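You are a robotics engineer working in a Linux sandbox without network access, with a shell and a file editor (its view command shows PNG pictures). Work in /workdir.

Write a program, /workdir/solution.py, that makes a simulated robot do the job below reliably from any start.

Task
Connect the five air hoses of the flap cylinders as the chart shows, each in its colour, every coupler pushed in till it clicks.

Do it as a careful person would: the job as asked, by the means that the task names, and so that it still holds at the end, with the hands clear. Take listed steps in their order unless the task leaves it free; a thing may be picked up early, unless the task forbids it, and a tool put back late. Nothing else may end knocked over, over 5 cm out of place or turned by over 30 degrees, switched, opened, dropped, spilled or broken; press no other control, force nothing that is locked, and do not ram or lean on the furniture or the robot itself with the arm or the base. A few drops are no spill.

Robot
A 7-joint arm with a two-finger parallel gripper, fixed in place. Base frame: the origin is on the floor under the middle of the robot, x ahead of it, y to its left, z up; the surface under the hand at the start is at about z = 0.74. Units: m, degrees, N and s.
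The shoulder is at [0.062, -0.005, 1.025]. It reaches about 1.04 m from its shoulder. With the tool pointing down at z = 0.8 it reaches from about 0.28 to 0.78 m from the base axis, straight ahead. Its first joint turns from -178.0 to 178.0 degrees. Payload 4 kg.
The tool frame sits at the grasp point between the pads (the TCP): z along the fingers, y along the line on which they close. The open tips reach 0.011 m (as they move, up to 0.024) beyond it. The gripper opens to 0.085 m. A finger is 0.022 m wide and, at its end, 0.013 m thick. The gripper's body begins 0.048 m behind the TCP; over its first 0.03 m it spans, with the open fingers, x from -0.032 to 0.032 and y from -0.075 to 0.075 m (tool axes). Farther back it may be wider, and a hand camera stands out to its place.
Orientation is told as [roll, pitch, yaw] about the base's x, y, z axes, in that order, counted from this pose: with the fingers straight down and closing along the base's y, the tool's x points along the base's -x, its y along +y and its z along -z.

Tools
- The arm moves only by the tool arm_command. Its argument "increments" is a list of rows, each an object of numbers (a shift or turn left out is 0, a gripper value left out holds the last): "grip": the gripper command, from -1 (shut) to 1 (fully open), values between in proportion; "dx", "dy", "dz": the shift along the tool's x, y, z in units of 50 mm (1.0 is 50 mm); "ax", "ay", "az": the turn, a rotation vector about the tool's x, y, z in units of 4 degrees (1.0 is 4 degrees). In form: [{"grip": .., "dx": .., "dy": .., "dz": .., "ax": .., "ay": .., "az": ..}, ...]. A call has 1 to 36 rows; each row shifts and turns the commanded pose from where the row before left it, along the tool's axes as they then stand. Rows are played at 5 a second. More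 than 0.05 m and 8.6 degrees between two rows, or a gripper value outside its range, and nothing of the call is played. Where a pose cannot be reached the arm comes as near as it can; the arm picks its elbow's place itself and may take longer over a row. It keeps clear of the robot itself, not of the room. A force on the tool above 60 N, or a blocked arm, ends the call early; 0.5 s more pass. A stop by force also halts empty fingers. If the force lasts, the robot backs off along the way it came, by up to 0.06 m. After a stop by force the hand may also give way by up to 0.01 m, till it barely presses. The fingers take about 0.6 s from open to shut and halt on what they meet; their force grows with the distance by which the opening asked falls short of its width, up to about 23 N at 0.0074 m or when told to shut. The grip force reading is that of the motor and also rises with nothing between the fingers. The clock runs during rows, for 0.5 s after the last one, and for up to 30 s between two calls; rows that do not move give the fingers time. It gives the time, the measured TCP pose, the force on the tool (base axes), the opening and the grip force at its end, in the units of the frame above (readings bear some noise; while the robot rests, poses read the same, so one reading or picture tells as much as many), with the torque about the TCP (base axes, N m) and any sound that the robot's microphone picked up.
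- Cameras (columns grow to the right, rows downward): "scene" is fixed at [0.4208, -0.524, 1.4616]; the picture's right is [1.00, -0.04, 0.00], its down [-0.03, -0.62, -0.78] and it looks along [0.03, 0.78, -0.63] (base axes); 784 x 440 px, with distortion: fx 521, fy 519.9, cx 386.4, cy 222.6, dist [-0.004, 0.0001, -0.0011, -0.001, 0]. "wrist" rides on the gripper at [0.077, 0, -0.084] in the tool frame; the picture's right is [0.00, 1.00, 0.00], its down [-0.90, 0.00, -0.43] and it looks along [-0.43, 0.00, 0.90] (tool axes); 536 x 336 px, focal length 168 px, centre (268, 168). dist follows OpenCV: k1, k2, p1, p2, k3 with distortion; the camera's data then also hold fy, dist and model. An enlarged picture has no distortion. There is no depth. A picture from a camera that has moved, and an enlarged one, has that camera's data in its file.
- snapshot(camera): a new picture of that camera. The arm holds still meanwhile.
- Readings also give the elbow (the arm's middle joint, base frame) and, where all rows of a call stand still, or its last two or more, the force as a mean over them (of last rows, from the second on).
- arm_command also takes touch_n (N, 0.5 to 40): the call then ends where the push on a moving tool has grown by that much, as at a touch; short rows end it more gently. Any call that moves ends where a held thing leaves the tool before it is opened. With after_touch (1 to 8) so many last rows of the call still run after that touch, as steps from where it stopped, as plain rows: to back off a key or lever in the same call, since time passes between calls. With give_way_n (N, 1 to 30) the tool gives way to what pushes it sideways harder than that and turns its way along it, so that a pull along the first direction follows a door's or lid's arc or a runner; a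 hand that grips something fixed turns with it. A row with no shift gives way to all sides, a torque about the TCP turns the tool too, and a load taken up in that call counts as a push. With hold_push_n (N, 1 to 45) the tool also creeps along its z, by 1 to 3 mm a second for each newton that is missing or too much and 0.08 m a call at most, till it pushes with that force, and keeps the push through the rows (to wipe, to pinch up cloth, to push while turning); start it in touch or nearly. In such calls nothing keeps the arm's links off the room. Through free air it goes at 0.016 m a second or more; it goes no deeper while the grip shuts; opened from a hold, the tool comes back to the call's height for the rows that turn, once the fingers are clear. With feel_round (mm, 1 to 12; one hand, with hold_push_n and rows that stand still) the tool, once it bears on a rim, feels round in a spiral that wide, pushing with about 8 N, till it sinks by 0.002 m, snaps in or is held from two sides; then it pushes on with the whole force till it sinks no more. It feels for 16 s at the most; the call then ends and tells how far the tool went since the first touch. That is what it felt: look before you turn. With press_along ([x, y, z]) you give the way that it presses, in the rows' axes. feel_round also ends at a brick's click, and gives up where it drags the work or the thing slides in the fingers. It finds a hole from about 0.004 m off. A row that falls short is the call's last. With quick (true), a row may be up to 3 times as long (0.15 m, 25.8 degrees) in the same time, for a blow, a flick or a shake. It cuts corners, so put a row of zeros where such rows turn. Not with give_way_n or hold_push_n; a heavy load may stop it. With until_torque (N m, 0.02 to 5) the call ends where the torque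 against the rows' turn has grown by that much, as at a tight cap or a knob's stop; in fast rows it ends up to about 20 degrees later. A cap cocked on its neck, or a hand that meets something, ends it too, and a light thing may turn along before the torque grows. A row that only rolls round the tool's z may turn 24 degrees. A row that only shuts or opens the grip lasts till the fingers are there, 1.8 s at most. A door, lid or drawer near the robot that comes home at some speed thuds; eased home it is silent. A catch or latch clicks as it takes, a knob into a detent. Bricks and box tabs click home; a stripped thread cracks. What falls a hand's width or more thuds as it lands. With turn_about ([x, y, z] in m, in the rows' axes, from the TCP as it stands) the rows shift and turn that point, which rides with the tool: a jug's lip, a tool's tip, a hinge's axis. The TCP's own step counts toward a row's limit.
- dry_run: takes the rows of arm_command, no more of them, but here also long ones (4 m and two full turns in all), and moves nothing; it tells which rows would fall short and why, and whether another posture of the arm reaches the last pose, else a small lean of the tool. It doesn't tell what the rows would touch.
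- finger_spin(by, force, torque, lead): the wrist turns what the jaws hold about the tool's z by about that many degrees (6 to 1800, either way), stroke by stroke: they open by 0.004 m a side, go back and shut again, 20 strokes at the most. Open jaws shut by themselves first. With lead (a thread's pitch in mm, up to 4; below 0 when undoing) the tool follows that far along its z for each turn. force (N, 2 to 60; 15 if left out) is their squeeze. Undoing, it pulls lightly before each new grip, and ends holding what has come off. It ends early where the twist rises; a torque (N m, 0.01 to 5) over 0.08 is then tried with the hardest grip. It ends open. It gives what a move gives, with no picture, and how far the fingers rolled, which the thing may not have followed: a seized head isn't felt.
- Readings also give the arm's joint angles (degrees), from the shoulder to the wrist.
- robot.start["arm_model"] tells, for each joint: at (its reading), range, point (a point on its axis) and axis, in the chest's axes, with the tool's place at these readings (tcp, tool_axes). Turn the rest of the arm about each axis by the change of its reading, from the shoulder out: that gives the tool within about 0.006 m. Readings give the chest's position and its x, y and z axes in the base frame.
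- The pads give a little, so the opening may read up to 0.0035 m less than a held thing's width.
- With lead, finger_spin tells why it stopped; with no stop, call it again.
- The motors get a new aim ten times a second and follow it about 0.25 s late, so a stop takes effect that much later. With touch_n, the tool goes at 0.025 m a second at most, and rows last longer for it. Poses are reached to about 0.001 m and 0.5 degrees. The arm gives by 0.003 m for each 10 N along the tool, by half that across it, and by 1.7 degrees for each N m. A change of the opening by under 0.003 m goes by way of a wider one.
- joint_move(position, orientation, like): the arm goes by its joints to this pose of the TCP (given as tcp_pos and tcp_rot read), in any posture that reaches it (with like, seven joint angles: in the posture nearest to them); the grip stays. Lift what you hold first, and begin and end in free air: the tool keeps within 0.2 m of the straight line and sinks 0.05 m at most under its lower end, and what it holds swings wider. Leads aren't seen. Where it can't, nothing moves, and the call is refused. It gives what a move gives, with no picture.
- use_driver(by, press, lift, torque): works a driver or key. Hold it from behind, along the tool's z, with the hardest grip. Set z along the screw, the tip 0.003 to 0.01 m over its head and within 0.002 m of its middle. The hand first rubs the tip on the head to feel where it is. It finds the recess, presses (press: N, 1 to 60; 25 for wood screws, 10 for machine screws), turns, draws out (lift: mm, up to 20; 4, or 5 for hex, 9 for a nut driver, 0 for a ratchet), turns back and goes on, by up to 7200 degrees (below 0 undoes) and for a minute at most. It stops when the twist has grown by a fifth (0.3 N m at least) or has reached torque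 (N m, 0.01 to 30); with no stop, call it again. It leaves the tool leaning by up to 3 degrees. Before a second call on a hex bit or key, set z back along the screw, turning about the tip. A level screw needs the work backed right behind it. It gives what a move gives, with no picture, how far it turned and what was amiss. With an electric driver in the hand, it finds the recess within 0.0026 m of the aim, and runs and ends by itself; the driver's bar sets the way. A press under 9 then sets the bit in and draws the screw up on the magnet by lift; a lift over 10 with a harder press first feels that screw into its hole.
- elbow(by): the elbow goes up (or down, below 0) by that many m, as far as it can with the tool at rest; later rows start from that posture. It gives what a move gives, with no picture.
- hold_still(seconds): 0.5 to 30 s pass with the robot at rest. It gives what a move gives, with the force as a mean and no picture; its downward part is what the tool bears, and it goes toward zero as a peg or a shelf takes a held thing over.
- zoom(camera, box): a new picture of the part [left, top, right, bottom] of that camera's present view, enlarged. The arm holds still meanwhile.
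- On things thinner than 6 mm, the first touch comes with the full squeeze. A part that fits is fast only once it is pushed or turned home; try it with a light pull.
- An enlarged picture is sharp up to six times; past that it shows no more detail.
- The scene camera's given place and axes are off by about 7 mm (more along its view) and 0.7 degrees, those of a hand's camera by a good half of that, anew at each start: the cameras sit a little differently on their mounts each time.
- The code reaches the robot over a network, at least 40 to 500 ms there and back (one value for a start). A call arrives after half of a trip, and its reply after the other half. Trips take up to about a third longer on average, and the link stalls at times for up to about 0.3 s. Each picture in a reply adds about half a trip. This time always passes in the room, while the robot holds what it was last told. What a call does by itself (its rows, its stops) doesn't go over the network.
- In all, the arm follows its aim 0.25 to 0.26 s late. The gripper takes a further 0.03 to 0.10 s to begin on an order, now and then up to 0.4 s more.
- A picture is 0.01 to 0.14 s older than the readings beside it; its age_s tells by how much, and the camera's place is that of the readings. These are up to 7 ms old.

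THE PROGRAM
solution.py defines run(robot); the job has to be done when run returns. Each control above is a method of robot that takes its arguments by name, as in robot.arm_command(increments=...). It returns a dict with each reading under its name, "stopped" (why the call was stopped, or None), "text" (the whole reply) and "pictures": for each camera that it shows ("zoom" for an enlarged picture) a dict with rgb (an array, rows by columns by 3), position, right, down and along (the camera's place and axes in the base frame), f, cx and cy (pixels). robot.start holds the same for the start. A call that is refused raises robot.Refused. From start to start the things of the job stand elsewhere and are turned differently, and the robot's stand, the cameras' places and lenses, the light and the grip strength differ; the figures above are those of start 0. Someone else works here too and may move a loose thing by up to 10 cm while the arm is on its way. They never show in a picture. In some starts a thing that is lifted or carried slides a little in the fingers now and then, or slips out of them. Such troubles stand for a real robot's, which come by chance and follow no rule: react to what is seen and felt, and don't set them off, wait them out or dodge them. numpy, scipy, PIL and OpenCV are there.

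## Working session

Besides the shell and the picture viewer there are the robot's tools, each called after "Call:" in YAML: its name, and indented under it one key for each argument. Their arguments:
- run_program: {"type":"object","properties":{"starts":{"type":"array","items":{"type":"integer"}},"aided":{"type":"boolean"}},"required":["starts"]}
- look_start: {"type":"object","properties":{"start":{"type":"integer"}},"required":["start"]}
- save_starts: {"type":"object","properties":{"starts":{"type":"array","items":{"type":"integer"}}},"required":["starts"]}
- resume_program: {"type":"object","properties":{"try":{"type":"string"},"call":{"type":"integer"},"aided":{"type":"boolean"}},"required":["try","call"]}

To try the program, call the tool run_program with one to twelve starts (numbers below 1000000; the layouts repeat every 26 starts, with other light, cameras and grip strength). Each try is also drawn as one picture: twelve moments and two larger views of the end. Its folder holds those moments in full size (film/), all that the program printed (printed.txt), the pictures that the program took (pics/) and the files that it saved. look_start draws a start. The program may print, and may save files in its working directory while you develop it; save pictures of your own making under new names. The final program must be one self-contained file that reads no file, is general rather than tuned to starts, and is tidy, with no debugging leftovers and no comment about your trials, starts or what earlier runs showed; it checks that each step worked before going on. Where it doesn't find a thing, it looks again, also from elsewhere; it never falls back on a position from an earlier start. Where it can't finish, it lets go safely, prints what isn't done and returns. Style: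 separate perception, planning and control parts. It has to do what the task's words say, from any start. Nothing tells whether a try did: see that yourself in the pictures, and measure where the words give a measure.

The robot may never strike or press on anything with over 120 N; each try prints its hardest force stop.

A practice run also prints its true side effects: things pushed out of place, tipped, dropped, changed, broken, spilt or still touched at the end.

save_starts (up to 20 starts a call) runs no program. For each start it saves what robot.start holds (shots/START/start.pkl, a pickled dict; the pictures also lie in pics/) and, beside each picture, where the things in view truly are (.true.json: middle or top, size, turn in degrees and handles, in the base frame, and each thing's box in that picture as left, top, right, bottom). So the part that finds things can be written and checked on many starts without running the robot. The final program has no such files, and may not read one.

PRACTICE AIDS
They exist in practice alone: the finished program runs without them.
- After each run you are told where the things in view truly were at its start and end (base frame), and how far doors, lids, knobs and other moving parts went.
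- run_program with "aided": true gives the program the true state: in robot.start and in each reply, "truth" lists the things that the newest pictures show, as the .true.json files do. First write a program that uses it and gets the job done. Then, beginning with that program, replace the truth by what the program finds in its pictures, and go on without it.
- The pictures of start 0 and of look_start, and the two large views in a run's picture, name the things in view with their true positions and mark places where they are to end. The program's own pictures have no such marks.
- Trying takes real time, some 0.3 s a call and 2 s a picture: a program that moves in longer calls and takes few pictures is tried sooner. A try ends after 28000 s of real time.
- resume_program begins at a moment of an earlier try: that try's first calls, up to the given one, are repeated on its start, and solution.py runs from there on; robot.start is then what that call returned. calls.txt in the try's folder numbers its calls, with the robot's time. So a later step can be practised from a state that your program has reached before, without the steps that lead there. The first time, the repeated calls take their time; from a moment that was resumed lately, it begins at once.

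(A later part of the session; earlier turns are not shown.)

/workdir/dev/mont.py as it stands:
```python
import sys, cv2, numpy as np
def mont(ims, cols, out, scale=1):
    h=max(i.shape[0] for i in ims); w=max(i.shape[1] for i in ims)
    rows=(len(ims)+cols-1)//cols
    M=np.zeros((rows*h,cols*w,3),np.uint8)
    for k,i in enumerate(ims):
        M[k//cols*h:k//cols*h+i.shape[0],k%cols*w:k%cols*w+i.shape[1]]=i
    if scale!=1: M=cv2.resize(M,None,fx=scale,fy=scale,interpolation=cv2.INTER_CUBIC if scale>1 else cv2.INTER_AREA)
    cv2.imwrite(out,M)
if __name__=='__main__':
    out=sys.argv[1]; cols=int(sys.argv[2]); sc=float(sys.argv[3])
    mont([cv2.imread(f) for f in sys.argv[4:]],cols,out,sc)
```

```bash
cd /workdir; cat dev/src/30_coupler.py dev/src/40_room.py
```

```text
# ======================================================================================
# Perception: couplers
# ======================================================================================

# Places on a coupler (along its axis, across it) that have its colour, and ones that have not.
COLOURED_SPOTS = np.array([*product((-0.001, -0.008, -0.015), (-0.004, 0.0, 0.004)),
                           (-0.021, 0.0), (-0.027, 0.0), (-0.033, 0.0)])
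PLAIN_SPOTS = np.array([*product((-0.001, -0.008, -0.015), (-0.0095, 0.0095)),
                        *product((0.008, 0.014), (-0.003, 0.0, 0.003)), (-0.031, -0.0075), (-0.031, 0.0075)])


def coupler_likeness(views, colour, middles, axes):
    """For each view and each pose of a coupler, how well the colours agree (1 at best); NaN out of view."""
    spots = np.vstack([COLOURED_SPOTS, PLAIN_SPOTS])
    weights = np.concatenate([np.full(len(COLOURED_SPOTS), 1 / len(COLOURED_SPOTS)),
                              np.full(len(PLAIN_SPOTS), -1.5 / len(PLAIN_SPOTS))])
    scores = []
    for view in views:
        side = unit(np.cross(axes, middles - view.place))
        points = middles[:, None] + spots[:, :1] * axes[:, None] + spots[:, 1:] * side[:, None]
        values, shown = view.colour_at(colour, points)
        scores.append(np.where(shown.mean(axis=1) > 0.85, values @ weights, np.nan))
    return np.array(scores)


def agreed(scores):
    """One score from those of the views: two must see the thing, and the worst of more counts little."""
    ranked = -np.sort(-np.nan_to_num(scores, nan=-9.0), axis=0)
    others = ranked[2:]
    weights = 0.4 * (others > -9.0)
    return (ranked[:2].clip(-1).sum(axis=0) + (weights * others.clip(0)).sum(axis=0)) / (2 + weights.sum(axis=0))


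def thick_spots(views, colour, rig):
    """Places at which the colour is as thick as a sleeve in two views or more, the likeliest first."""
    thickness = [cv2.distanceTransform((view.colours[colour] > 0.5).astype(np.uint8), cv2.DIST_L2, 5)
                 for view in views]
    found = []
    for view, thick in zip(views, thickness):
        smooth = cv2.GaussianBlur(thick, (0, 0), 1.5)
        rows, columns = np.nonzero((smooth == ndimage.maximum_filter(smooth, 9)) & (thick >= 2.0))
        depths = SLEEVE_RADIUS * view.focal[0] / thick[rows, columns, None] * np.linspace(0.6, 1.35, 120)
        rays = view.rays(np.column_stack([columns, rows]))
        points = view.place + depths[..., None] * (rays / (rays @ view.axes[:, 2])[:, None])[:, None]
        fits = []
        for other, other_thick in zip(views, thickness):
            pixels = other.project(points)
            share = sample(other_thick, pixels) * other.pixel_size(points) / SLEEVE_RADIUS
            fits.append(np.where(other.shows(pixels), 1 - np.abs(share - 1), np.nan))
        free = (rig.clearance(points) > -0.002) | (rig.to_rig(points)[..., 1] < -0.24)
        fit = np.where(free & (rig.chart_clearance(points) > 0.01), agreed(np.array(fits)), 0.0)
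        found += [(row.max(), line[row.argmax()]) for row, line in zip(fit, points) if row.max() > 0.62]
    spots = []
    for _, point in sorted(found, key=lambda f: -f[0]):
        if all(np.linalg.norm(point - other) > 0.006 for other in spots):
            spots.append(point)
    return spots[:30]


def find_couplers(views, colour, rig):
    """The couplers of one colour that the views show, plugged or loose."""
    directions, shifts = spread_directions(400), np.array([0.003, 0.0075, 0.012])
    axes = np.repeat(directions, len(shifts), axis=0)
    found = []
    for spot in thick_spots(views, colour, rig):
        middles = spot + axes * np.tile(shifts, len(directions))[:, None]
        scores = agreed(coupler_likeness(views, colour, middles, axes))
        if scores.max() > 0.5:
            coupler = fit_coupler(views, Coupler(colour, middles[scores.argmax()], axes[scores.argmax()]))
            found.append((likeness_of(views, coupler), coupler))
    couplers = []
    for score, coupler in sorted(found, key=lambda f: -f[0]):
        apart = all(np.linalg.norm(coupler.at(-0.008) - other.at(-0.008)) > 0.011 for other in couplers)
        if score > 0.66 and apart:
            couplers.append(coupler)
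    return couplers


def likeness_of(views, coupler):
    return float(agreed(coupler_likeness(views, coupler.colour, coupler.middle[None], coupler.axis[None]))[0])


def flank(view, coupler, ends, radii, count):
    """Points of the outline of a cylinder or cone on the coupler's axis, with their outward directions."""
    to_camera = view.place - coupler.middle
    height = to_camera @ coupler.axis
    level_part = to_camera - height * coupler.axis
    near, slope = unit(level_part), (radii[1] - radii[0]) / (ends[1] - ends[0])
    cosine = (radii[0] + slope * (height - ends[0])) / max(np.linalg.norm(level_part), 1e-6)
    if abs(cosine) > 0.85:
        return np.zeros((0, 3)), np.zeros((0, 3))
    shares = np.tile(np.linspace(0.0, 1.0, count + 2)[1:-1], 2)
    radial = cosine * near + np.outer(np.repeat([-1, 1], count) * np.sqrt(1 - cosine ** 2), np.cross(coupler.axis, near))
    points = coupler.at(ends[0] + shares * (ends[1] - ends[0])) + (radii[0] + shares * (radii[1] - radii[0]))[:, None] * radial
    return points, unit(radial - slope * coupler.axis)


def rim(view, coupler, along, radius, count):
    """Points of the near half of a circle on the coupler, with the directions across it toward the tip."""
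    to_camera = view.place - coupler.middle
    near = unit(to_camera - (to_camera @ coupler.axis) * coupler.axis)
    angles = np.arcsin(np.linspace(-0.9, 0.9, count))
    radial = np.outer(np.cos(angles), near) + np.outer(np.sin(angles), np.cross(coupler.axis, near))
    points = coupler.at(along) + radius * radial
    outward = unit(np.cross(np.cross(coupler.axis, radial), points - view.place))
    return points, outward * np.sign(outward @ coupler.axis)[:, None]


def coloured_outline(view, coupler):
    parts = [flank(view, coupler, (SLEEVE_BACK, SLEEVE_FRONT), (SLEEVE_RADIUS, SLEEVE_RADIUS), 8),
             flank(view, coupler, (CONE_BACK, SLEEVE_BACK), (CONE_RADIUS, SLEEVE_RADIUS), 3),
             rim(view, coupler, SLEEVE_FRONT, SLEEVE_RADIUS, 9)]
    return np.vstack([points for points, _ in parts]), np.vstack([outward for _, outward in parts])


def colour_edges(view, colour, points, outward, reach):
    """How far out from each point the colour ends, and how clearly it does (0 to 1)."""
    steps = np.linspace(-reach, reach, 25)
    values, shown = view.colour_at(colour, points[:, None] + steps[:, None] * outward[:, None])
    drop = np.clip(values[:, :-1] - values[:, 1:], 0.0, None)
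    middles = (steps[:-1] + steps[1:]) / 2
    width = 1.5 * view.pixel_size(points)[:, None] + reach / 12
    nearby = np.exp(-0.5 * ((middles[:, None] - middles) / width[..., None]) ** 2)
    best = middles[(np.einsum("nij,nj->ni", nearby, drop) * (1 - 0.4 * np.abs(middles) / reach)).argmax(axis=1)]
    drop *= np.abs(middles - best[:, None]) < 2 * width
    total = drop.sum(axis=1)
    return drop @ middles / np.maximum(total, 1e-6), ramp(total, 0.3, 0.7) * shown.all(axis=1)


def nudged(coupler, points, outward, offsets, weights, shifts, spins):
    """The coupler moved, by the given kinds of shift and spin, so that its outline goes out by the offsets."""
    lever = 0.02
    effect = np.hstack([outward @ shifts.T, np.cross(points - coupler.middle, outward) @ spins.T / lever])
    motion, trust = np.zeros(effect.shape[1]), np.ones(len(offsets))
    for _ in range(6):
        weighted = effect * (weights ** 2 * trust)[:, None]
        motion = np.linalg.solve(weighted.T @ effect + np.eye(len(motion)) / 0.003 ** 2, weighted.T @ offsets)
        errors = np.abs(effect @ motion - offsets) * weights
        trust = 1 / (1 + (errors / max(1.0, 2 * np.median(errors))) ** 2)
    spin = np.degrees(motion[len(shifts):] @ spins / lever)
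    return Coupler(coupler.colour, coupler.middle + motion[:len(shifts)] @ shifts, turn(spin) @ coupler.axis)


def fit_coupler(views, coupler, reaches=(0.004, 0.003, 0.002, 0.002, 0.0015)):
    """The coupler moved till its coloured outline lies on the edges in the views."""
    for reach in reaches:
        parts = []
        for view in views:
            points, outward = coloured_outline(view, coupler)
            offsets, clear = colour_edges(view, coupler.colour, points, outward, reach)
            parts.append((points, outward, offsets, clear / (0.5 * np.abs(view.pixel_size(points)) + 0.0002)))
        coupler = nudged(coupler, *map(np.concatenate, zip(*parts)), np.eye(3), np.array(across(coupler.axis)))
    return coupler


def sharp_outline(view, coupler):
    """The edges of a held coupler that the pads leave in clear view."""
    parts = [flank(view, coupler, (0.0115, 0.015), (NIPPLE_RADIUS, NIPPLE_RADIUS), 5),
             flank(view, coupler, (0.0178, TAPER), (NIPPLE_RADIUS, NIPPLE_RADIUS), 4),
             flank(view, coupler, (TAPER, TIP), (NIPPLE_RADIUS, TIP_RADIUS), 4),
             flank(view, coupler, (CONE_BACK, SLEEVE_BACK), (CONE_RADIUS, SLEEVE_RADIUS), 9),
             rim(view, coupler, TIP, TIP_RADIUS, 7),
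             rim(view, coupler, SLEEVE_FRONT, SLEEVE_RADIUS, 21),
             rim(view, coupler, SLEEVE_BACK, SLEEVE_RADIUS, 15),
             rim(view, coupler, CONE_BACK, CONE_RADIUS, 9)]
    return np.vstack([points for points, _ in parts]), np.vstack([outward for _, outward in parts])


def edge_support(view, coupler):
    """How much contrast there is across the coupler's sharp outline (0 to 1)."""
    points, outward = sharp_outline(view, coupler)
    step = 0.8 * view.pixel_size(points)[:, None] * outward
    inner, outer = sample(view.smooth, view.project(np.array([points - step, points + step])), cv2.INTER_CUBIC)
    contrast = distance(inner, outer)
    return float(np.mean(contrast / (contrast + 20.0)))


def fit_held(view, guess):
    """The coupler between the pads, fitted to one close picture, and its edges' support; or None."""
    slid = [Coupler(guess.colour, guess.at(slide), guess.axis) for slide in np.arange(-0.016, 0.0161, 0.002)]
    coupler = max(slid, key=lambda c: coupler_likeness([view], c.colour, c.middle[None], c.axis[None]).item())
    sight = unit(coupler.middle - view.place)
    side = unit(np.cross(coupler.axis, sight))
    for reach in (0.003, 0.002, 0.001):
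        points, outward = coloured_outline(view, coupler)
        offsets, clear = colour_edges(view, coupler.colour, points, outward, reach)
        if clear.mean() < 0.3:
            return None
        clear = clear * np.where(np.arange(len(clear)) < len(clear) - 9, np.abs(outward @ side) > 0.99, 1.0)
        coupler = nudged(coupler, points, outward, offsets, clear / 0.0002, np.array([coupler.axis, side]), sight[None])
    anchor = rim(view, coupler, SLEEVE_FRONT, SLEEVE_RADIUS, 3)[0][1]
    sight = unit(anchor - view.place)
    shifts = np.array([0.001 * sight, 0.0002 * np.cross(sight, side), 0.0002 * side])

    def moved(x):
        spin = turn(2.0 * x[3] * side + 0.4 * x[4] * sight)
        return Coupler(coupler.colour, anchor + x[:3] @ shifts + spin @ (coupler.middle - anchor), spin @ coupler.axis)

    def lack(x):
        return -edge_support(view, moved(x))

    trials = [np.array([deeper, 0, 0, pivot, 0]) for deeper in np.arange(-8, 8.1, 1.0) for pivot in np.arange(-12, 12.1, 1.5)]
    fits = [minimize(lack, x, method="Nelder-Mead", options={"initial_simplex": x + np.vstack([np.zeros(5), 0.7 * np.eye(5)]),
                                                             "xatol": 0.03, "fatol": 1e-4})
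            for x in sorted(trials, key=lack)[:4]]
    best = min(fits, key=lambda fit: fit.fun)
    return moved(best.x), -best.fun


# ======================================================================================
# Perception: hoses
# ======================================================================================

def hose_evidence(views, colour, points):
    """For each view, how much the points look like the middle of a hose of the colour; NaN out of view."""
    scores = []
    for view in views:
        pixels = view.project(points)
        own, covered = (sample(image, pixels) for image in view.hose_maps[colour])
        scores.append(np.where(view.shows(pixels) & (view.depth(points) > 0.03), np.maximum(own, 0.5 * covered), np.nan))
    return np.array(scores)


def trace_hose(views, coupler, rig):
    """The line of the hose from a coupler on, a hose's length long, and how clearly each point is seen."""
    step, beam = 0.008, 250
    bends = np.array([(0.0, 0.0)] + [(np.tan(np.radians(bend)) * np.cos(side), np.tan(np.radians(bend)) * np.sin(side))
                                     for bend, count in ((6, 6), (13, 10), (22, 12))
                                     for side in np.arange(count) * 2 * np.pi / count])
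    bend_cost = 3.0 * dot(bends, bends)
    lines, headings, totals = coupler.at(CONE_BACK)[None, None], -coupler.axis[None], np.zeros(1)
    for _ in range(round(HOSE_LENGTH / step)):
        first, second = across(headings)
        onward = unit(headings[:, None] + bends[:, :1] * first[:, None] + bends[:, 1:] * second[:, None])
        points = lines[:, -1, None] + step * onward
        gain = np.nan_to_num(hose_evidence(views, coupler.colour, points), nan=0.45).mean(axis=0)
        sunk = ramp(rig.clearance(points), 0.002, -0.004) * (rig.to_rig(points)[..., 1] > -0.26)
        scores = (totals[:, None] + gain - sunk - bend_cost).ravel()
        points, onward = points.reshape(-1, 3), onward.reshape(-1, 3)
        order = np.argsort(-scores)[:8 * beam]
        cells = np.hstack([points[order] / 0.002, onward[order] / 0.25]).round().astype(int)
        kept = order[np.sort(np.unique(cells, axis=0, return_index=True)[1])[:beam]]
        lines = np.concatenate([lines[kept // len(bends)], points[kept, None]], axis=1)
        headings, totals = onward[kept], scores[kept]
    return lines[0], agreed(hose_evidence(views, coupler.colour, lines[0]))


def seen_part(line, evidence):
    """The line up to where it is lost from sight for long."""
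    lost = np.flatnonzero(ndimage.uniform_filter1d(evidence.clip(0), 7, mode="nearest") < 0.4)
    return line[:max(lost[0] - 1, 2)] if len(lost) else line


def find_hoses(views, rig, plugged):
    """The hoses that the views show; plugged gives the colour of the coupler in each port."""
    hoses = []
    for colour in COLOURS:
        seats = {rig.seated(port, colour): port for port in plugged if plugged[port] == colour}
        loose = [coupler for coupler in find_couplers(views, colour, rig)
                 if all(distance(coupler.middle, seat.middle) > 0.012 for seat in seats)]
        ends = [seat for seat in seats if sum(view.shows(view.project(seat.middle)) for view in views) >= 2] + loose
        lines, partners = {}, {}
        for end in ends:
            if end in partners:
                continue
            line, evidence = trace_hose(views, end, rig)
            lines[end] = seen_part(line, evidence)
            gaps = {other: distance(line[-6:], other.at(CONE_BACK)).min() for other in [*seats, *loose]
                    if other is not end and other not in partners and (line[-4] - line[-7]) @ other.axis > 0}
            partner = min(gaps, key=gaps.get, default=None)
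            if partner and gaps[partner] < 0.018 and evidence.clip(0).mean() > 0.55:
                partners[end], partners[partner] = partner, end
                lines[end] = line[:len(line) - 5 + distance(line[-6:], partner.at(CONE_BACK)).argmin()]
                lines.pop(partner, None)
        for end, line in lines.items():
            both = [end] + ([partners[end]] if end in partners else [])
            hoses.append(Hose(colour, line, [c for c in both if c not in seats], [seats[c] for c in both if c in seats]))
    return hoses


# ======================================================================================
# Planning: room and reach
# ======================================================================================

@lru_cache
def hand_boxes(opening):
    """The hand as boxes in the tool frame; the first two are the fingers."""
    half = opening / 2
    pairs = [((-0.011, half, -0.013), (0.011, half + 0.013, PAD_END - 0.013 * (opening / FULL_OPENING) ** 4)),
             ((-0.0135, half, -0.045), (0.0135, half + 0.03, -0.016)),
             ((-0.0195, 0.004, -0.08), (0.0195, half + 0.012, -0.022)),
             ((-0.0135, 0.03, -0.095), (0.0135, 0.075, -0.032))]
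    mirrored = [box for low, high in pairs
                for box in ((low, high), ((low[0], -high[1], low[2]), (high[0], -low[1], high[2])))]
    return np.array([*mirrored,
                     ((-0.032, -0.04, -0.075), (0.032, 0.04, -0.048)),      # palm
                     ((-0.0375, -0.0375, -0.14), (0.0375, 0.0375, -0.07)),  # body
                     ((-0.045, -0.045, -0.33), (0.045, 0.045, -0.14)),      # wrist
                     ((-0.06, -0.02, -0.125), (-0.036, 0.02, -0.085)),      # plug box
                     ((0.036, -0.014, -0.12), (0.095, 0.014, -0.083)),      # camera
                     ((0.035, -0.045, -0.17), (0.075, 0.045, -0.135))])     # vision module


@lru_cache
def hand_points(opening):
    """Points on the fingers, and points on the rest of the hand."""
    def surface(low, high):
        spacing = 0.012 if high[2] > -0.04 else 0.02 if high[2] > -0.14 else 0.045
        grid = np.array(list(product(*(np.linspace(a, b, int((b - a) / spacing) + 2) for a, b in zip(low, high)))))
        return grid[np.any((grid == low) | (grid == high), axis=1)]

    parts = [surface(*box) for box in hand_boxes(opening)]
    return np.vstack(parts[:2]), np.vstack(parts[2:])


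@dataclass
class Room:
    """The gaps that a pose leaves: fingers and the rest of the hand, to fixed and to loose things."""
    fingers_fixed: float
    hand_fixed: float
    fingers_loose: float
    hand_loose: float

    @property
    def fixed(self):
        return min(self.fingers_fixed, self.hand_fixed)

    @property
    def loose(self):
        return min(self.fingers_loose, self.hand_loose)


class Obstacles:
    """The rig with its plugged couplers, which the hand must miss, and the hoses, which it should."""

    def __init__(self, rig, plugged, hoses, without=None):
        along = np.linspace(CONE_BACK + 0.005, TIP - 0.005, 8)
        self.rig = rig
        self.seats = np.array([rig.seated(port, None).at(s) for port in plugged for s in along]).reshape(-1, 3)
        lines = [np.vstack([hose.line, (hose.line[1:] + hose.line[:-1]) / 2]) for hose in hoses]
        couplers = [coupler.at(along) for hose in hoses for coupler in hose.loose if coupler is not without]
        self.loose = np.vstack([np.zeros((0, 3)), *lines, *couplers])
        self.radii = np.repeat([HOSE_RADIUS, SLEEVE_RADIUS], [sum(map(len, lines)), sum(map(len, couplers))])

    def room(self, pose, opening, held=None):
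        opening = round(opening, 3)
        fingers, hand = hand_points(opening)
        if held is not None:
            fingers = np.vstack([fingers, held.at(np.array([0.0, NUT_FACE, TIP + NIPPLE_RADIUS]))])
        near = distance(self.loose, pose.to_base([0.0, 0.0, -0.1])) < 0.2
        fixed, loose = [], []
        for points, boxes in ((fingers, hand_boxes(opening)[:2]), (hand, hand_boxes(opening)[2:])):
            points = pose.to_base(points)
            low = points[points[:, 2] < points[:, 2].min() + 0.09]
            fixed.append(min(self.rig.clearance(low).min(), self.rig.chart_clearance(points).min(),
                             box_distance(pose.to_tool(self.seats), boxes).min(initial=1.0) - SLEEVE_RADIUS))
            loose.append((box_distance(pose.to_tool(self.loose[near]), boxes) - self.radii[near]).min(initial=1.0))
        return Room(*fixed, *loose)


def strain(pose):
    """How near the arm is to its limits at a pose: 0 with room to spare, 1 or more out of reach."""
    to_wrist = pose.wrist() - SHOULDER
    span, way = np.linalg.norm(to_wrist), unit(to_wrist)
    along = (UPPER_ARM ** 2 - FOREARM ** 2 + span ** 2) / (2 * span)
    elbow = along * way + np.sqrt(max(UPPER_ARM ** 2 - along ** 2, 0.0)) * unit(UP - way * way[2])
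    bend = angle_between(to_wrist - elbow, pose.axes[:, 2])
    return max((0.34 - span) / 0.045, (span - 0.67) / 0.055, (bend - 100.0) / 17.0, 0.0)


def clear_of_shoulder(pose):
    """The pose, raised and moved outward where the wrist would come too near the shoulder."""
    to_wrist = pose.wrist() - SHOULDER
    way = unit(unit(to_wrist) * [1, 1, 0] + UP)
    lacking = 0.315 ** 2 - to_wrist @ to_wrist
    return pose if lacking <= 0 else pose.shifted(way * (np.sqrt((to_wrist @ way) ** 2 + lacking) - to_wrist @ way))
```

```bash
cd /workdir; cat dev/src/50_path.py dev/src/55_grasp.py dev/src/60_arm.py
```

```text
# ======================================================================================
# Planning: paths
# ======================================================================================

def bearing_of(pose):
    return azimuth_of(pose.wrist() - SHOULDER)


def winding_of(pose, near=180.0):
    """The tool's yaw against the arm's plane; the last joint's range ends at about 0 and 360."""
    return near + wrapped(pose.yaw_and_swing()[0] - bearing_of(pose) - near)


def yaw_change(start, start_winding, goal, goal_winding):
    """The turn about the vertical that takes the hand from one winding to the other."""
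    rough = goal_winding - start_winding + wrapped(bearing_of(goal) - bearing_of(start))
    return rough + wrapped(goal.yaw_and_swing()[0] - start.yaw_and_swing()[0] - rough)


def path(start, goal, yaw_turn=None, step=0.04, turn_step=8.0):
    """Poses, one a row, that ease from start to goal, turning by so much about the vertical."""
    (yaw, swing), (goal_yaw, goal_swing) = start.yaw_and_swing(), goal.yaw_and_swing()
    yaw_turn = wrapped(goal_yaw - yaw) if yaw_turn is None else yaw_turn

    def at(share):
        return Pose.compose(start.place + share * (goal.place - start.place),
                            yaw + share * yaw_turn, swing + share * (goal_swing - swing))

    axes = Rotation.from_matrix([at(share).axes for share in np.linspace(0.0, 1.0, 13)])
    fastest_turn = 12 * np.degrees((axes[:-1].inv() * axes[1:]).magnitude().max())
    rows = max(distance(goal.place, start.place) / step, fastest_turn / turn_step)
    count = int(np.ceil(rows)) + 1 if rows > 1 else 1
    speeds = np.minimum(np.minimum(np.arange(1, count + 1), np.arange(count, 0, -1)), 2)
    return [at(share) for share in np.cumsum(speeds) / speeds.sum()]


def route(obstacles, start, goal, yaw_turn, opening, held=None, highest=1.15):
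    """A path that rises, crosses and sinks, as low as the things on the bench allow; None if there is none."""
    speed = {"step": 0.04, "turn_step": 8.0} if held is None else {"step": 0.025, "turn_step": 6.0}
    ends = [obstacles.room(pose, opening, held) for pose in (start, goal)]
    fixed_gap = min(0.02, *(0.7 * room.fixed - 0.001 for room in ends))
    loose_gap = min(0.02, *(room.loose - 0.004 for room in ends))
    lowest, found = min(start.place[2], goal.place[2]), []
    for height in np.arange(lowest, max(highest, lowest) + 0.001, 0.035):
        first, second = (pose.shifted(max(height - pose.place[2], 0.0) * UP) for pose in (start, goal))
        crossing = [clear_of_shoulder(pose) for pose in path(first, second, yaw_turn, **speed)]
        poses = ((path(start, first, **speed) if height > start.place[2] else []) + crossing
                 + (path(crossing[-1], goal, **speed) if distance(crossing[-1].place, goal.place) > 1e-6 else []))
        rooms = [obstacles.room(pose, opening, held) for pose in poses]
        if min(room.fixed for room in rooms) >= fixed_gap:
            lacking = sum(max(loose_gap - room.loose, 0.0) for room in rooms)
            if lacking == 0:
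                return poses
            found.append((lacking + 0.05 * height, poses))
    return min(found, key=lambda f: f[0])[1] if found else None


def looking_pose(target, sight, yaw, span, above_axis=18.0):
    """The tool's pose at which the camera sees the target along a line of sight, clear of the fingers."""
    axes = Pose.compose(np.zeros(3), yaw, np.zeros(3)).axes
    own_sight = axes @ CAMERA_AXES @ turn([above_axis, 0.0, 0.0])[:, 2]
    axes = turn_onto(own_sight, sight) @ axes
    return clear_of_shoulder(Pose(target - span * unit(sight) - axes @ CAMERA_PLACE, axes))


def slanted(rig, backward, rightward):
    """A line of sight that slants from straight down toward the rig's back and right."""
    return turn(backward * rig.right - rightward * rig.back) @ -UP


# ======================================================================================
# Planning: taking a coupler and plugging it in
# ======================================================================================

LEANS = (38.0, 45.0, 52.0)
ROLLS = (0, 8, -8, 18, -18, 32, -32, 48, -48, 65, -65, 85, -85, 110, -110, 135, -135, 160, -160)
TOE_PLACE = 0.0065       # how far along the coupler the pads reach
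STAND_OFF = 0.04
RELEASE_OPENING = 0.026
GATE_AHEAD, GATE_ABOVE = 0.05, 0.03
ARCH_SPAN = 0.19         # how far from an upright coupler the hose's other end comes to stand


@dataclass
class Grasp:
    """A way to take a coupler: the fingers lean toward its tip, and the camera is on the tip's side."""
    coupler: Coupler
    lean: float
    side: np.ndarray
    opening: float
    pose: Pose
    cost: float

    @property
    def held(self):
        return self.coupler.in_tool(self.pose)

    def backed(self, span):
        """The pose that far back on the way in."""
        return self.pose.shifted(-span * unit(self.side + 0.3 * self.coupler.axis - 0.4 * UP))


def crowding(gap, wanted):
    return max(1.0 - gap / wanted, 0.0) ** 2


def grasp_of(coupler, lean, side, obstacles):
    """The deepest grasp from one side with the opening that fits best, or None."""
    side = unit(side - (side @ coupler.axis) * coupler.axis)
    sine, cosine = np.sin(np.radians(lean)), np.cos(np.radians(lean))
    x, z = cosine * coupler.axis - sine * side, cosine * side + sine * coupler.axis
    axes = np.column_stack([x, np.cross(z, x), z])
    if z[2] > -0.3:
        return None

    def pose_at(depth):
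        heel = coupler.at(TOE_PLACE - 2 * PAD_HALF_WIDTH * cosine) + depth * side
        return Pose(heel - axes @ [-PAD_HALF_WIDTH, 0.0, PAD_END], axes)

    if strain(pose_at(0.007)) > 1:
        return None
    best = None
    for opening, narrowness in ((0.032, 0.0), (0.024, 0.3), (0.019, 1.0)):
        lacking = 0.0005 - obstacles.rig.clearance(pose_at(0.011).to_base(hand_points(opening)[0])).min()
        depth = 0.011 - max(lacking, 0.0) / max(-side[2], 0.3)
        if depth < 0.0038:
            continue
        grasp = Grasp(coupler, lean, side, opening, pose_at(depth), 0.0)
        rooms = [obstacles.room(grasp.backed(span), opening) for span in (0.0, 0.012, 0.026, STAND_OFF)]
        fingers_fixed, hand_fixed, fingers_loose, hand_loose = np.min([astuple(room) for room in rooms], axis=0)
        if fingers_fixed < 0.0002 or hand_fixed < 0.002 or fingers_loose < -0.002 or hand_loose < -0.012:
            continue
        grasp.cost = (narrowness + 2 * crowding(depth, 0.009) + 2 * crowding(hand_fixed, 0.012)
                      + 1.5 * crowding(fingers_loose, 0.004) + 0.7 * crowding(hand_loose, 0.01)
                      + strain(grasp.pose) ** 2 + 0.2 * ((lean - 45.0) / 7.0) ** 2)
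        best = grasp if best is None or grasp.cost < best.cost else best
        if fingers_loose > 0.004 and depth > 0.006:
            break
    return best


def grasps_of(coupler, obstacles):
    downward = unit(coupler.axis[2] * coupler.axis - UP + [1e-4, 0.0, 0.0])
    grasps = [grasp_of(coupler, lean, turn(roll * coupler.axis) @ downward, obstacles)
              for lean, roll in product(LEANS, ROLLS)]
    return [grasp for grasp in grasps if grasp is not None]


def upright_pose(held, heading, tip):
    """The tool's pose at which the held coupler points straight down with its tip at a place."""
    side = unit(np.cross(held.axis, [0.0, 1.0, 0.0]))
    in_tool = np.column_stack([held.axis, side, np.cross(held.axis, side)])
    axes = np.column_stack([-UP, level(heading), np.cross(-UP, level(heading))]) @ in_tool.T
    return Pose(tip - axes @ held.at(TIP), axes)


@dataclass
class Seating:
    """The poses in which a held coupler is brought to a port, pushed home and left."""
    port: str
    heading: float
    gate: Pose
    hover: Pose
    home: Pose
    away: Pose
    cost: float = 0.0


def seating_of(held, port, heading, obstacles):
    """The seating with the fingers pointing along a heading, or None where there is no room for it."""
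    mouth = obstacles.rig.port(port)
    home = upright_pose(held, heading, mouth + (SEATED_HEIGHT - TIP) * UP)
    seating = Seating(port, heading,
                      gate=upright_pose(held, heading, mouth - GATE_AHEAD * level(heading) + GATE_ABOVE * UP),
                      hover=upright_pose(held, heading, mouth + 0.012 * UP), home=home,
                      away=home.shifted(0.03 * UP - 0.035 * level(heading)))
    seating.gate, seating.away = clear_of_shoulder(seating.gate), clear_of_shoulder(seating.away)
    if strain(home) > 0.9:
        return None
    rooms = [obstacles.room(pose, RELEASE_OPENING) for pose in (home, seating.hover, seating.gate, seating.away)]
    hand_fixed = min(room.hand_fixed for room in rooms)
    if hand_fixed < 0.004 or min(room.fingers_fixed for room in rooms) < 0.002:
        return None
    seating.cost = (2 * crowding(hand_fixed, 0.018) + 0.4 * crowding(min(room.loose for room in rooms), 0.012)
                    + strain(home) ** 2)
    return seating


@dataclass
class Plan:
    """How one coupler gets into one port, and the hand's winding at both ends of the way."""
    link: Link
    hose: Hose
    grasp: Grasp
    seating: Seating
    grasp_winding: float
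    seat_winding: float
    cost: float


def overwound(winding):
    return max(abs(winding - 180.0) - 160.0, 0.0) / 40.0


def far_end(hose, coupler):
    """Where the hose's other end is, as far as that is known."""
    if len(hose.loose) + len(hose.ports) == 2:
        return max(hose.line[[0, -1]], key=lambda end: distance(end, coupler.middle))
    return hose.line[-1] + (HOSE_LENGTH - 0.008 * len(hose.line)) * unit((hose.line[-1] - coupler.middle) * [1, 1, 0])


def trailed(end, stops):
    """Where a hose's loose end comes to stand when the other is carried upright through the stops."""
    for start, goal in zip(stops, stops[1:]):
        for place in np.linspace(start, goal, 12):
            away = (end - place) * [1, 1, 0]
            end = end - unit(away) * max(np.linalg.norm(away) - ARCH_SPAN, 0.0)
    return end


def lies_under(hose, hoses):
    """Whether another loose hose lies across this one."""
    for other in hoses:
        if other is not hose and not other.ports:
            gaps = hose.line[:, None] - other.line
            if np.any((np.linalg.norm(gaps[..., :2], axis=-1) < 0.006) & (gaps[..., 2] < -0.003)):
                return True
    return False


def plans_for(link, hose, rig, plugged, hoses):
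    """All ways to plug a loose coupler of the hose into an open port of the link."""
    plans = []
    others = Obstacles(rig, plugged, [other for other in hoses if other is not hose])
    for coupler in hose.loose:
        grasps = grasps_of(coupler, Obstacles(rig, plugged, hoses, without=coupler))
        end = far_end(hose, coupler)
        for port, other_port in (link.ports, link.ports[::-1]):
            if port in plugged or not grasps:
                continue
            mouth, cost = rig.port(port), 1.0 * lies_under(hose, hoses)
            if hose.ports:
                new_end = end
            else:
                new_end = trailed(end, [coupler.middle, mouth - GATE_AHEAD * rig.back, mouth])
                toward = np.sign(PORTS[other_port][0] - PORTS[port][0])
                wanted = azimuth_of(toward * rig.right - 0.8 * rig.back)
                cost += (wrapped(azimuth_of(new_end - mouth) - wanted) / 45.0) ** 2 + 6.0 * (port == "AIR")
                cost += 4.0 * ramp(rig.to_rig(new_end)[1], -0.06, -0.02) + distance(coupler.middle, mouth) / 0.3
            trailing, new_trailing = azimuth_of(end - coupler.middle), azimuth_of(new_end - mouth)
            seatings = {}
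            for grasp in grasps:
                if grasp.lean not in seatings:
                    found = (seating_of(grasp.held, port, rig.yaw + 90.0 + off, others) for off in range(-90, 91, 10))
                    seatings[grasp.lean] = [seating for seating in found if seating is not None]
                yaw = grasp.pose.yaw_and_swing()[0]
                for seating in seatings[grasp.lean]:
                    before, after = wrapped(yaw - trailing), wrapped(seating.heading - new_trailing)
                    if max(abs(before), abs(after)) > 130:
                        continue
                    twist = after - before
                    change = twist + wrapped(new_trailing - trailing) - wrapped(bearing_of(seating.home) - bearing_of(grasp.pose))
                    winding = winding_of(grasp.pose, 180.0 - change / 2)
                    wound = max(overwound(winding), overwound(winding + change))
                    if wound < 1.5:
                        plans.append(Plan(link, hose, grasp, seating, winding, winding + change,
                                          cost + grasp.cost + seating.cost + wound ** 2 + 0.3 * (twist / 90.0) ** 2
                                          + ((abs(after) - 70.0) / 45.0) ** 2))
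    return plans


def unlike(plans):
    """The plans from the cheapest on, without those that are much like a cheaper one."""
    kept = []
    for plan in sorted(plans, key=lambda p: p.cost):
        if not any(plan.grasp.coupler is other.grasp.coupler and plan.seating.port == other.seating.port
                   and abs(plan.grasp_winding - other.grasp_winding) < 20
                   and abs(plan.seat_winding - other.seat_winding) < 15 for other in kept):
            kept.append(plan)
    return kept


def side_look(grasp, obstacles):
    """A pose before the stand-off from which the coupler is seen from another side."""
    poses = [clear_of_shoulder(grasp.backed(STAND_OFF + 0.02).shifted(rise * UP + aside * grasp.pose.axes[:, 1]))
             for rise in (0.03, 0.06) for aside in (0.07, -0.07)]

    def cost(pose):
        rooms = [obstacles.room(step, grasp.opening) for step in [pose, *path(pose, grasp.backed(STAND_OFF), step=0.02)]]
        return strain(pose) + max(4 * crowding(room.fixed, 0.02) + crowding(room.loose, 0.015) for room in rooms)

    return min(poses, key=cost)


def lifted(grasp, rig):
    """The pose in which a coupler that was just taken is clear of the blocks."""
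    start = grasp.backed(0.01)
    return clear_of_shoulder(start.shifted(max(rig.origin[2] + 0.055 - grasp.coupler.middle[2], 0.02) * UP))


# ======================================================================================
# Control: the arm
# ======================================================================================

def rows_along(start, poses, split=True):
    """The rows of arm_command that lead from a pose through the given ones."""
    rows = []
    for pose in poses:
        spin = Rotation.from_matrix(start.axes.T @ pose.axes).as_rotvec(degrees=True)
        count = 1 + int(max(distance(start.place, pose.place) / 0.049, np.linalg.norm(spin) / 8.5)) * split
        for k in range(count):
            shift = start.to_tool(pose.place) @ turn(spin * k / count)
            values = np.concatenate([shift / 0.05, spin / 4.0]) / count
            rows.append(dict(zip(("dx", "dy", "dz", "ax", "ay", "az"), map(float, values))))
        start = pose
    return rows


class Arm:
    """Moves the robot, takes its pictures and keeps its last readings."""

    def __init__(self, robot):
        self.robot = robot
        self.mount, self.tint = np.zeros(6), None
        self.clicks = 0
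        self.take(robot.start)

    def take(self, reply):
        self.reply, self.pose, self.opening = reply, Pose.read(reply), reply["opening"]
        heard = " ".join(line for line in reply["text"].splitlines() if line.startswith("heard"))
        self.clicks += heard.count("snap") + heard.count("click")

    @property
    def winding(self):
        joints = self.reply["joint angles"]
        return winding_of(self.pose, joints[6] + 0.7 * joints[4] + 180.0)

    def play(self, poses, rest=1, **options):
        """Goes through the poses, one a row. Tells whether it got to the last."""
        rows = rows_along(self.pose, poses) + [{}] * rest
        for first in range(0, len(rows), 36):
            self.take(self.robot.arm_command(increments=rows[first:first + 36], **options))
            if self.reply["stopped"] or "out of reach" in self.reply["text"]:
                return False
        return True

    def settle(self, goal, within=0.0003):
        """Corrects the pose till the readings agree with a goal near by."""
        for _ in range(4):
            if distance(self.pose.place, goal.place) < within and np.abs(self.pose.axes - goal.axes).max() < 0.007:
                break
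            self.play(path(self.pose, goal, step=0.01, turn_step=3.0))

    def creep(self, shift, force, step=0.002):
        """Goes straight by a shift. Tells whether a push of that force stopped it."""
        count = int(np.ceil(np.linalg.norm(shift) / step))
        self.play([self.pose.shifted(shift * k / count) for k in range(1, count + 1)], touch_n=force)
        return bool(self.reply["stopped"])

    def can_follow(self, poses):
        """Whether the arm can go through the poses from where it is."""
        picked = [poses[k] for k in np.unique(np.linspace(0, len(poses) - 1, 36).round().astype(int))]
        try:
            return "short" not in self.robot.dry_run(increments=rows_along(self.pose, picked, split=False))["text"]
        except self.robot.Refused:
            return False

    def swing_to(self, goal, winding):
        """Goes to a high pose by the joints, into the plain posture with the elbow up."""
        angles = Rotation.from_matrix(goal.axes @ TOOL_DOWN).as_euler("xyz", degrees=True)
        like = [bearing_of(goal), 20.0, 0.0, 90.0, 0.0, 70.0, float(np.clip(winding - 180.0, -170.0, 170.0))]
        self.take(self.robot.joint_move(position=goal.place.tolist(), orientation=angles.tolist(), like=like))

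    def set_opening(self, width):
        grip = float(np.clip(2 * width / FULL_OPENING - 1, -1.0, 1.0))
        self.take(self.robot.arm_command(increments=[{"grip": grip}]))

    def camera(self):
        """The wrist camera as it stands, without a picture."""
        right, down, along = (self.pose.axes @ CAMERA_AXES).T
        return View({**self.robot.start["pictures"]["wrist"], "position": self.pose.to_base(CAMERA_PLACE),
                     "right": right, "down": down, "along": along}, self.mount)

    def look(self, point, zoom):
        """A picture of the wrist camera, enlarged around a point."""
        camera = self.camera()
        size = np.array([camera.width, camera.height])
        half = np.ceil(size / zoom / 2)
        middle = np.clip(camera.project(point).round(), half, size - half)
        box = [int(k) for k in (*(middle - half), *(middle + half))]
        return View(self.robot.zoom(camera="wrist", box=box)["pictures"]["zoom"], self.mount, self.tint)
```

```bash
cd /workdir; cat dev/src/70_job.py; cat dev/util.py; cat dev/t11.py; ls runs; ls dev
```

```text
# ======================================================================================
# Control: the job
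# ======================================================================================

class Setback(Exception):
    """A step didn't work; the hand is empty and the step may be tried anew."""


class Job:
    def __init__(self, robot):
        self.robot, self.arm = robot, Arm(robot)
        self.rig, self.links = None, []
        self.plugged, self.hoses = {}, []

    # ---- moving about ----------------------------------------------------------------

    def obstacles(self, without=None):
        return Obstacles(self.rig, self.plugged, self.hoses, without)

    def way_to(self, goal, winding):
        arm = self.arm
        return route(self.obstacles(), arm.pose, goal, yaw_change(arm.pose, arm.winding, goal, winding), arm.opening)

    def straighten(self, winding):
        """Brings the arm into its plain posture, high over the bench."""
        arm = self.arm
        arm.play(path(arm.pose, arm.pose.shifted(max(1.12 - arm.pose.place[2], 0.01) * UP)))
        bearing = np.clip(bearing_of(arm.pose), 0.0, 80.0)
        place = SHOULDER + 0.38 * level(bearing) + 0.1 * UP
        arm.swing_to(Pose.compose(place, bearing + np.clip(winding, 20.0, 340.0), np.zeros(3)), winding)

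    def travel(self, goal):
        """Goes with an empty hand to a pose in free air."""
        winding = winding_of(goal)
        for _ in range(2):
            poses = self.way_to(goal, winding)
            if poses is not None and self.arm.can_follow(poses) and self.arm.play(poses):
                return True
            self.straighten(winding)
        return False

    def views_of(self, target, slants, span, zoom):
        """Pictures of a place along several lines of sight."""
        views = []
        for slant in slants:
            poses = [looking_pose(target, slanted(self.rig, *slant), self.rig.yaw + 90.0 + off, span)
                     for off in (180, 150, -150, 30, -30)]
            usable = [pose for pose in poses if strain(pose) < 0.9 and 25 < winding_of(pose) < 335]
            if usable and self.travel(min(usable, key=lambda pose: abs(winding_of(pose) - self.arm.winding))):
                views.append(self.arm.look(target, zoom))
        return views

    # ---- getting to know the place ---------------------------------------------------

    def find_rig(self):
        arm = self.arm
        scene = View(self.robot.start["pictures"]["scene"])
        self.rig = find_plate([scene], NOMINAL_BENCH_HEIGHT)
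        joints = arm.reply["joint angles"]
        if joints[1] < 0 or abs(joints[2]) > 35 or arm.winding < 180:
            self.straighten(330.0)
        views = []
        for u, v, off, slant in ((-0.19, 0.03, -15, 35), (-0.19, 0.03, -90, 0), (0.0, 0.0, 180, 0),
                                 (0.2, 0.0, 90, 0), (0.2, 0.0, 10, 35), (0.0, 0.0, 35, 35)):
            target = self.rig.to_base([u, v, 0.0])
            if self.travel(looking_pose(target, slanted(self.rig, slant, 0), self.rig.yaw + 90.0 + off, 0.28, 12.0)):
                views.append(arm.look(target, 2.0))
        self.rig, arm.mount, sightings = measure_rig(views, self.rig)
        arm.tint = measure_tint(views)
        print(f"found the rig from {sightings} sightings of its ports")

    def find_links(self):
        for u, slant in ((0.08, (48, 0)), (0.15, (55, 12)), (-0.05, (40, -12))):
            for view in self.views_of(self.rig.to_base([u, 0.22, 0.08]), [slant], 0.52, 1.8):
                self.links = read_chart(view, self.rig)
            if self.links:
                print("the chart shows: " + "; ".join(map(str, self.links)))
                return

    def survey(self, target, slants=((0, 0), (35, 20), (35, -20)), span=0.42):
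        """Looks at a part of the bench and renews what is known of the hoses there."""
        views = self.views_of(target, slants, span, 1.7)
        found = find_hoses(views, self.rig, self.plugged)
        self.views = views
        elsewhere = [hose for hose in self.hoses
                     if np.mean(sum(view.shows(view.project(hose.line)) for view in views) >= 2) < 0.3]
        self.hoses = found + elsewhere
        return found

    # ---- one coupler -----------------------------------------------------------------

    def choose(self, plans):
        """The cheapest plan that the arm can follow from start to end, with its way to the first pose."""
        for plan in unlike(plans)[:12]:
            grasp, seating = plan.grasp, plan.seating
            look = side_look(grasp, self.obstacles(grasp.coupler))
            way = self.way_to(look, winding_of(look, plan.grasp_winding))
            carry = self.carry_way(plan, lifted(grasp, self.rig), plan.grasp_winding, grasp.held, seating)
            if way is not None and carry is not None:
                stays = [[pose] * 4 for pose in (grasp.backed(STAND_OFF), grasp.pose, seating.home, seating.away)]
                if self.arm.can_follow(way + stays[0] + stays[1] + carry + stays[2] + stays[3]):
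                    return plan, way
        raise Setback("no way to take a coupler and bring it to its port")

    def carry_way(self, plan, start, winding, held, seating):
        obstacles = Obstacles(self.rig, self.plugged, [hose for hose in self.hoses if hose is not plan.hose])
        yaw_turn = yaw_change(start, winding, seating.gate, plan.seat_winding)
        poses = route(obstacles, start, seating.gate, yaw_turn, 2 * SLEEVE_RADIUS, held, self.rig.origin[2] + 0.16)
        return None if poses is None else poses + path(seating.gate, seating.hover, step=0.015)

    def sight_coupler(self, grasp):
        """The coupler as two close pictures show it, the second from the stand-off."""
        arm, coupler = self.arm, grasp.coupler
        views = [arm.look(coupler.middle, 3.5)]
        arm.play(path(arm.pose, grasp.backed(STAND_OFF), step=0.025))
        views.append(arm.look(coupler.middle, 4.0))
        seen = fit_coupler(views, coupler)
        if likeness_of(views, seen) < 0.75:
            near = [c for c in find_couplers(views, coupler.colour, self.rig)
                    if distance(c.middle, coupler.middle) < 0.015 and angle_between(c.axis, coupler.axis) < 35]
            if not near:
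                raise Setback("the coupler isn't where it was seen")
            seen = near[0]
        return seen

    def take(self, plan, way):
        """Takes the plan's coupler. Gives the grasp as it was made."""
        arm, grasp = self.arm, plan.grasp
        arm.set_opening(grasp.opening)
        if not arm.play(way):
            raise Setback("the arm was stopped on its way")
        seen = self.sight_coupler(grasp)
        side = turn_onto(grasp.coupler.axis, seen.axis) @ grasp.side
        options = [grasp_of(seen, lean, turn(roll * seen.axis) @ side, self.obstacles(grasp.coupler))
                   for lean, roll in product((grasp.lean, grasp.lean - 4), (0, 4, -4, 8, -8))]
        grasp = min(filter(None, options), key=lambda g: g.cost, default=None)
        if grasp is None:
            raise Setback("there is no room for the fingers")
        if abs(grasp.opening - arm.opening) > 0.003:
            arm.set_opening(grasp.opening)
        arm.play(path(arm.pose, grasp.backed(0.018), step=0.012, turn_step=4.0))
        arm.settle(grasp.backed(0.018), 0.0005)
        if not arm.creep(grasp.pose.place - arm.pose.place, 4.0, 0.004):
            arm.settle(grasp.pose, 0.0007)
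        if distance(arm.pose.place, grasp.pose.place) < 0.003:
            arm.set_opening(0.0)
            if self.holds():
                return replace(grasp, pose=arm.pose)
            arm.set_opening(grasp.opening)
        arm.play(path(arm.pose, grasp.backed(STAND_OFF), step=0.015))
        raise Setback("the fingers didn't get hold of the coupler")

    def holds(self):
        return abs(self.arm.opening - 2 * SLEEVE_RADIUS) < 0.0025

    def see_held(self, held):
        """The coupler in the tool frame as a picture shows it now, or None."""
        if not self.holds():
            return None
        view = self.arm.look(self.arm.pose.to_base(held.middle), 4.7)
        fit = fit_held(view, held.in_base(view.tool()))
        return None if fit is None else fit[0].in_tool(view.tool())

    def tip_depth(self, held, port):
        return self.rig.port(port)[2] - self.arm.pose.to_base(held.at(TIP))[2]

    def enter(self, held, seating):
        """Sets the nipple into the port. Gives the coupler in the tool frame, or None."""
        arm, port, ahead = self.arm, seating.port, level(seating.heading)
        aside = np.cross(UP, ahead)
        for forward, sideways in ((0, 0), (0, 0), (1.3, 0), (-1.3, 0), (0, 1.2), (0, -1.2), (2.6, 0), (-2.6, 0)):
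            held = self.see_held(held)
            if held is None or seating_of(held, port, seating.heading, self.obstacles()) is None:
                return None
            aim = self.rig.port(port) + 0.001 * (forward * ahead + sideways * aside)
            arm.settle(upright_pose(held, seating.heading, aim + 0.003 * UP))
            arm.creep(-0.006 * UP, 3.0, 0.0005)
            if self.tip_depth(held, port) > 0.001:
                arm.creep((self.tip_depth(held, port) - 0.0075) * UP, 7.0, 0.0008)
                if self.tip_depth(held, port) > 0.004:
                    return held
            arm.creep((self.tip_depth(held, port) + 0.012) * UP, 15.0, 0.004)
        return None

    def push_home(self, held, port):
        """Pushes till the coupler clicks, and tries it with a light pull."""
        arm, clicks = self.arm, self.arm.clicks
        for extra in (0.002, 0.004, 0.006):
            arm.creep((self.tip_depth(held, port) + SEATED_HEIGHT - TIP - extra) * UP, 17.0, 0.001)
            if arm.clicks > clicks:
                break
        arm.creep(0.0008 * UP, 15.0)
        fast = arm.creep(0.007 * UP, 8.0 + max(arm.reply["force"][2], 0.0), 0.001)
        return arm.clicks > clicks and fast

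    def lay_back(self, back_way):
        """Takes the coupler back along the way it came and lets go of it on the bench."""
        arm = self.arm
        if arm.opening > 0.003:
            arm.play(path(arm.pose, back_way[0], step=0.015) + back_way)
            arm.creep(-0.09 * UP, 3.0, 0.005)
        arm.set_opening(0.032)
        arm.play(path(arm.pose, clear_of_shoulder(arm.pose.shifted(0.04 * (UP - arm.pose.axes[:, 2]))), step=0.02))

    def plug(self, plan, way):
        """Takes one coupler and plugs it in."""
        arm, port = self.arm, plan.seating.port
        grasp = self.take(plan, way)
        held, up = grasp.held, lifted(grasp, self.rig)
        arm.play(path(arm.pose, up, step=0.02))
        held = self.see_held(held)
        seating = held and seating_of(held, port, plan.seating.heading, self.obstacles())
        carry = seating and self.carry_way(plan, arm.pose, arm.winding, held, seating)
        if not carry:
            self.lay_back([up])
            raise Setback("the coupler doesn't sit well in the fingers")
        held = self.enter(held, seating) if arm.play(carry) else None
        if held is None or not self.push_home(held, port):
            self.lay_back([*carry[::-1], up])
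            raise Setback(f"the coupler didn't go into {port}")
        self.plugged[port] = plan.link.colour
        arm.set_opening(RELEASE_OPENING)
        arm.play(path(arm.pose, seating.away, step=0.015))
        self.hoses.remove(plan.hose)
        print(f"{plan.link.colour} coupler clicked into {port}")

    # ---- all hoses -------------------------------------------------------------------

    def next_links(self):
        """The links to work on now: a half-done one, else the one at the back, else those of one side."""
        open_links = [link for link in self.links if not all(port in self.plugged for port in link.ports)]
        for wanted in (lambda link: any(port in self.plugged for port in link.ports),
                       lambda link: "AIR" in link.ports,
                       lambda link: sum(PORTS[port][0] for port in link.ports) < 0):
            if any(map(wanted, open_links)):
                return list(filter(wanted, open_links))
        return open_links

    def step(self, links):
        ports = [port for port in links[0].ports if port in self.plugged]
        side = np.sign(sum(PORTS[port][0] for port in links[0].ports))
        if ports:
            toward = np.sign(sum(PORTS[port][0] for port in links[0].ports) - 2 * PORTS[ports[0]][0])
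            found = self.survey(self.rig.to_base([PORTS[ports[0]][0] + 0.07 * toward, -0.07, 0.02]))
        else:
            found = self.survey(self.rig.to_base([0.2 * side, -0.11, -0.02]))
        plans = [plan for link in links for hose in found if hose.colour == link.colour and hose.ports == ports
                 for plan in plans_for(link, hose, self.rig, self.plugged, self.hoses)]
        self.plug(*self.choose(plans))

    def run(self):
        self.find_rig()
        self.find_links()
        setbacks = 0
        while (links := self.next_links()) and setbacks < 3:
            try:
                self.step(links)
            except Setback as setback:
                print(setback)
                setbacks += 1
        self.survey(self.rig.to_base([0.0, -0.05, 0.02]))


def run(robot):
    Job(robot).run()
import glob,json,pickle,sys,os,cv2,numpy as np
sys.path.insert(0,'/workdir/dev')
from mont import mont
def source(upto=99):
    return ''.join(open(f).read() for f in sorted(glob.glob('/workdir/dev/src/*.py')) if int(os.path.basename(f)[:2])<=upto)
def load(upto=99):
    import types
    m=types.ModuleType('sol'); sys.modules['sol']=m
    open('/tmp/sol_all.py','w').write(source(upto)); exec(compile(source(upto),'/tmp/sol_all.py','exec'),m.__dict__); return m
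def picture(png):
    d=json.load(open(png[:-4]+'.json')); d={k:(np.array(v) if isinstance(v,list) else v) for k,v in d.items()}
    d['rgb']=cv2.imread(png)[...,::-1].copy(); return d

BGR={'red':(0,0,255),'blue':(255,128,0),'yellow':(0,220,255)}
def draw(S,v,couplers=(),lines=(),scale=1,gamma=0.8):
    im=(255*(v.rgb[...,::-1]/255.)**gamma).astype(np.uint8).copy()
    if scale!=1: im=cv2.resize(im,None,fx=scale,fy=scale,interpolation=cv2.INTER_CUBIC)
    P=lambda x:((v.project(x)+0.5)*scale-0.5)
    I=lambda p:tuple(int(round(k*16)) for k in np.clip(p,-2000,4000))
    for c in couplers:
        if v.depth(c.middle)<0.03: continue
        for p in P(S.coloured_outline(v,c)[0]): cv2.circle(im,I(p),12,(0,255,0),-1,cv2.LINE_AA,4)
        cv2.line(im,I(P(c.middle)),I(P(c.at(S.TIP))),(255,0,255),1,cv2.LINE_AA,4)
    for l in lines:
        for p,d in zip(P(l),v.depth(l)):
            if d>0.03: cv2.circle(im,I(p),16,(255,255,255),-1,cv2.LINE_AA,4)
    return im
from util import *
import time
S=load()
o,y,off,m=pickle.load(open('cal4.pkl','rb')); rig=S.Rig(o,y,off); tint=S.Tint(np.array([137.5,134.5,127.]),0.1426)
P='/workdir/runs/009_start4/pics/'
links=S.read_chart(S.View(picture(P+'002_zoom.png'),m,tint),rig); print(*links,sep='\n')
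vs=[S.View(picture(P+'%03d_zoom.png'%k),m,tint) for k in (20,22,25)]
t0=time.time(); hs=S.find_hoses(vs,rig,{}); print(time.time()-t0,[(h.colour,len(h.line),len(h.loose)) for h in hs])
for l in links[3:]:
    for h in hs:
        if h.colour==l.colour:
            t0=time.time(); ps=S.unlike(S.plans_for(l,h,rig,{},hs)); print(l,len(ps),time.time()-t0)
            for p in ps[:4]: print('  ',rig.to_rig(p.grasp.coupler.middle).round(3),p.seating.port,p.grasp.lean,p.grasp.opening,round(p.seating.heading-rig.yaw-90),round(p.grasp_winding),round(p.seat_winding),round(p.cost,2),round(p.grasp.cost,2),round(p.seating.cost,2),p.grasp.held.middle.round(4))
m0=pickle.load(open('cal0.pkl','rb'))[0][:6].copy(); m0[3:]=np.degrees(m0[3:])
for k in (11,16,21,27,42):
    v=S.View(picture('/workdir/runs/007_start0/pics/%03d_zoom.png'%k),m0,S.Tint(np.array([151,155,158.]),0.1426))
    g=S.Coupler('red',np.array([0,0,0.0265]),S.unit([0.818,0,0.575])); t0=time.time()
    c,s=S.fit_held(v,g.in_base(v.tool())); h=c.in_tool(v.tool()); print(k,(h.middle*1000).round(2),np.degrees(np.arcsin(h.axis[1:])).round(2),round(s,3),c.middle.round(4),c.axis.round(3),time.time()-t0)
004_start0
005_start0
006_start0
007_start0
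008_start0
009_start4
010_start4
a.png
b.png
base.py
c.png
cal0.pkl
cal4.pkl
collect.py
exp1.py
mont.py
pk.py
src
t1.py
t10.py
t11.py
t2.py
t3.py
t4.py
t5.py
t6.py
t7.py
t8.py
t9.py
util.py
```

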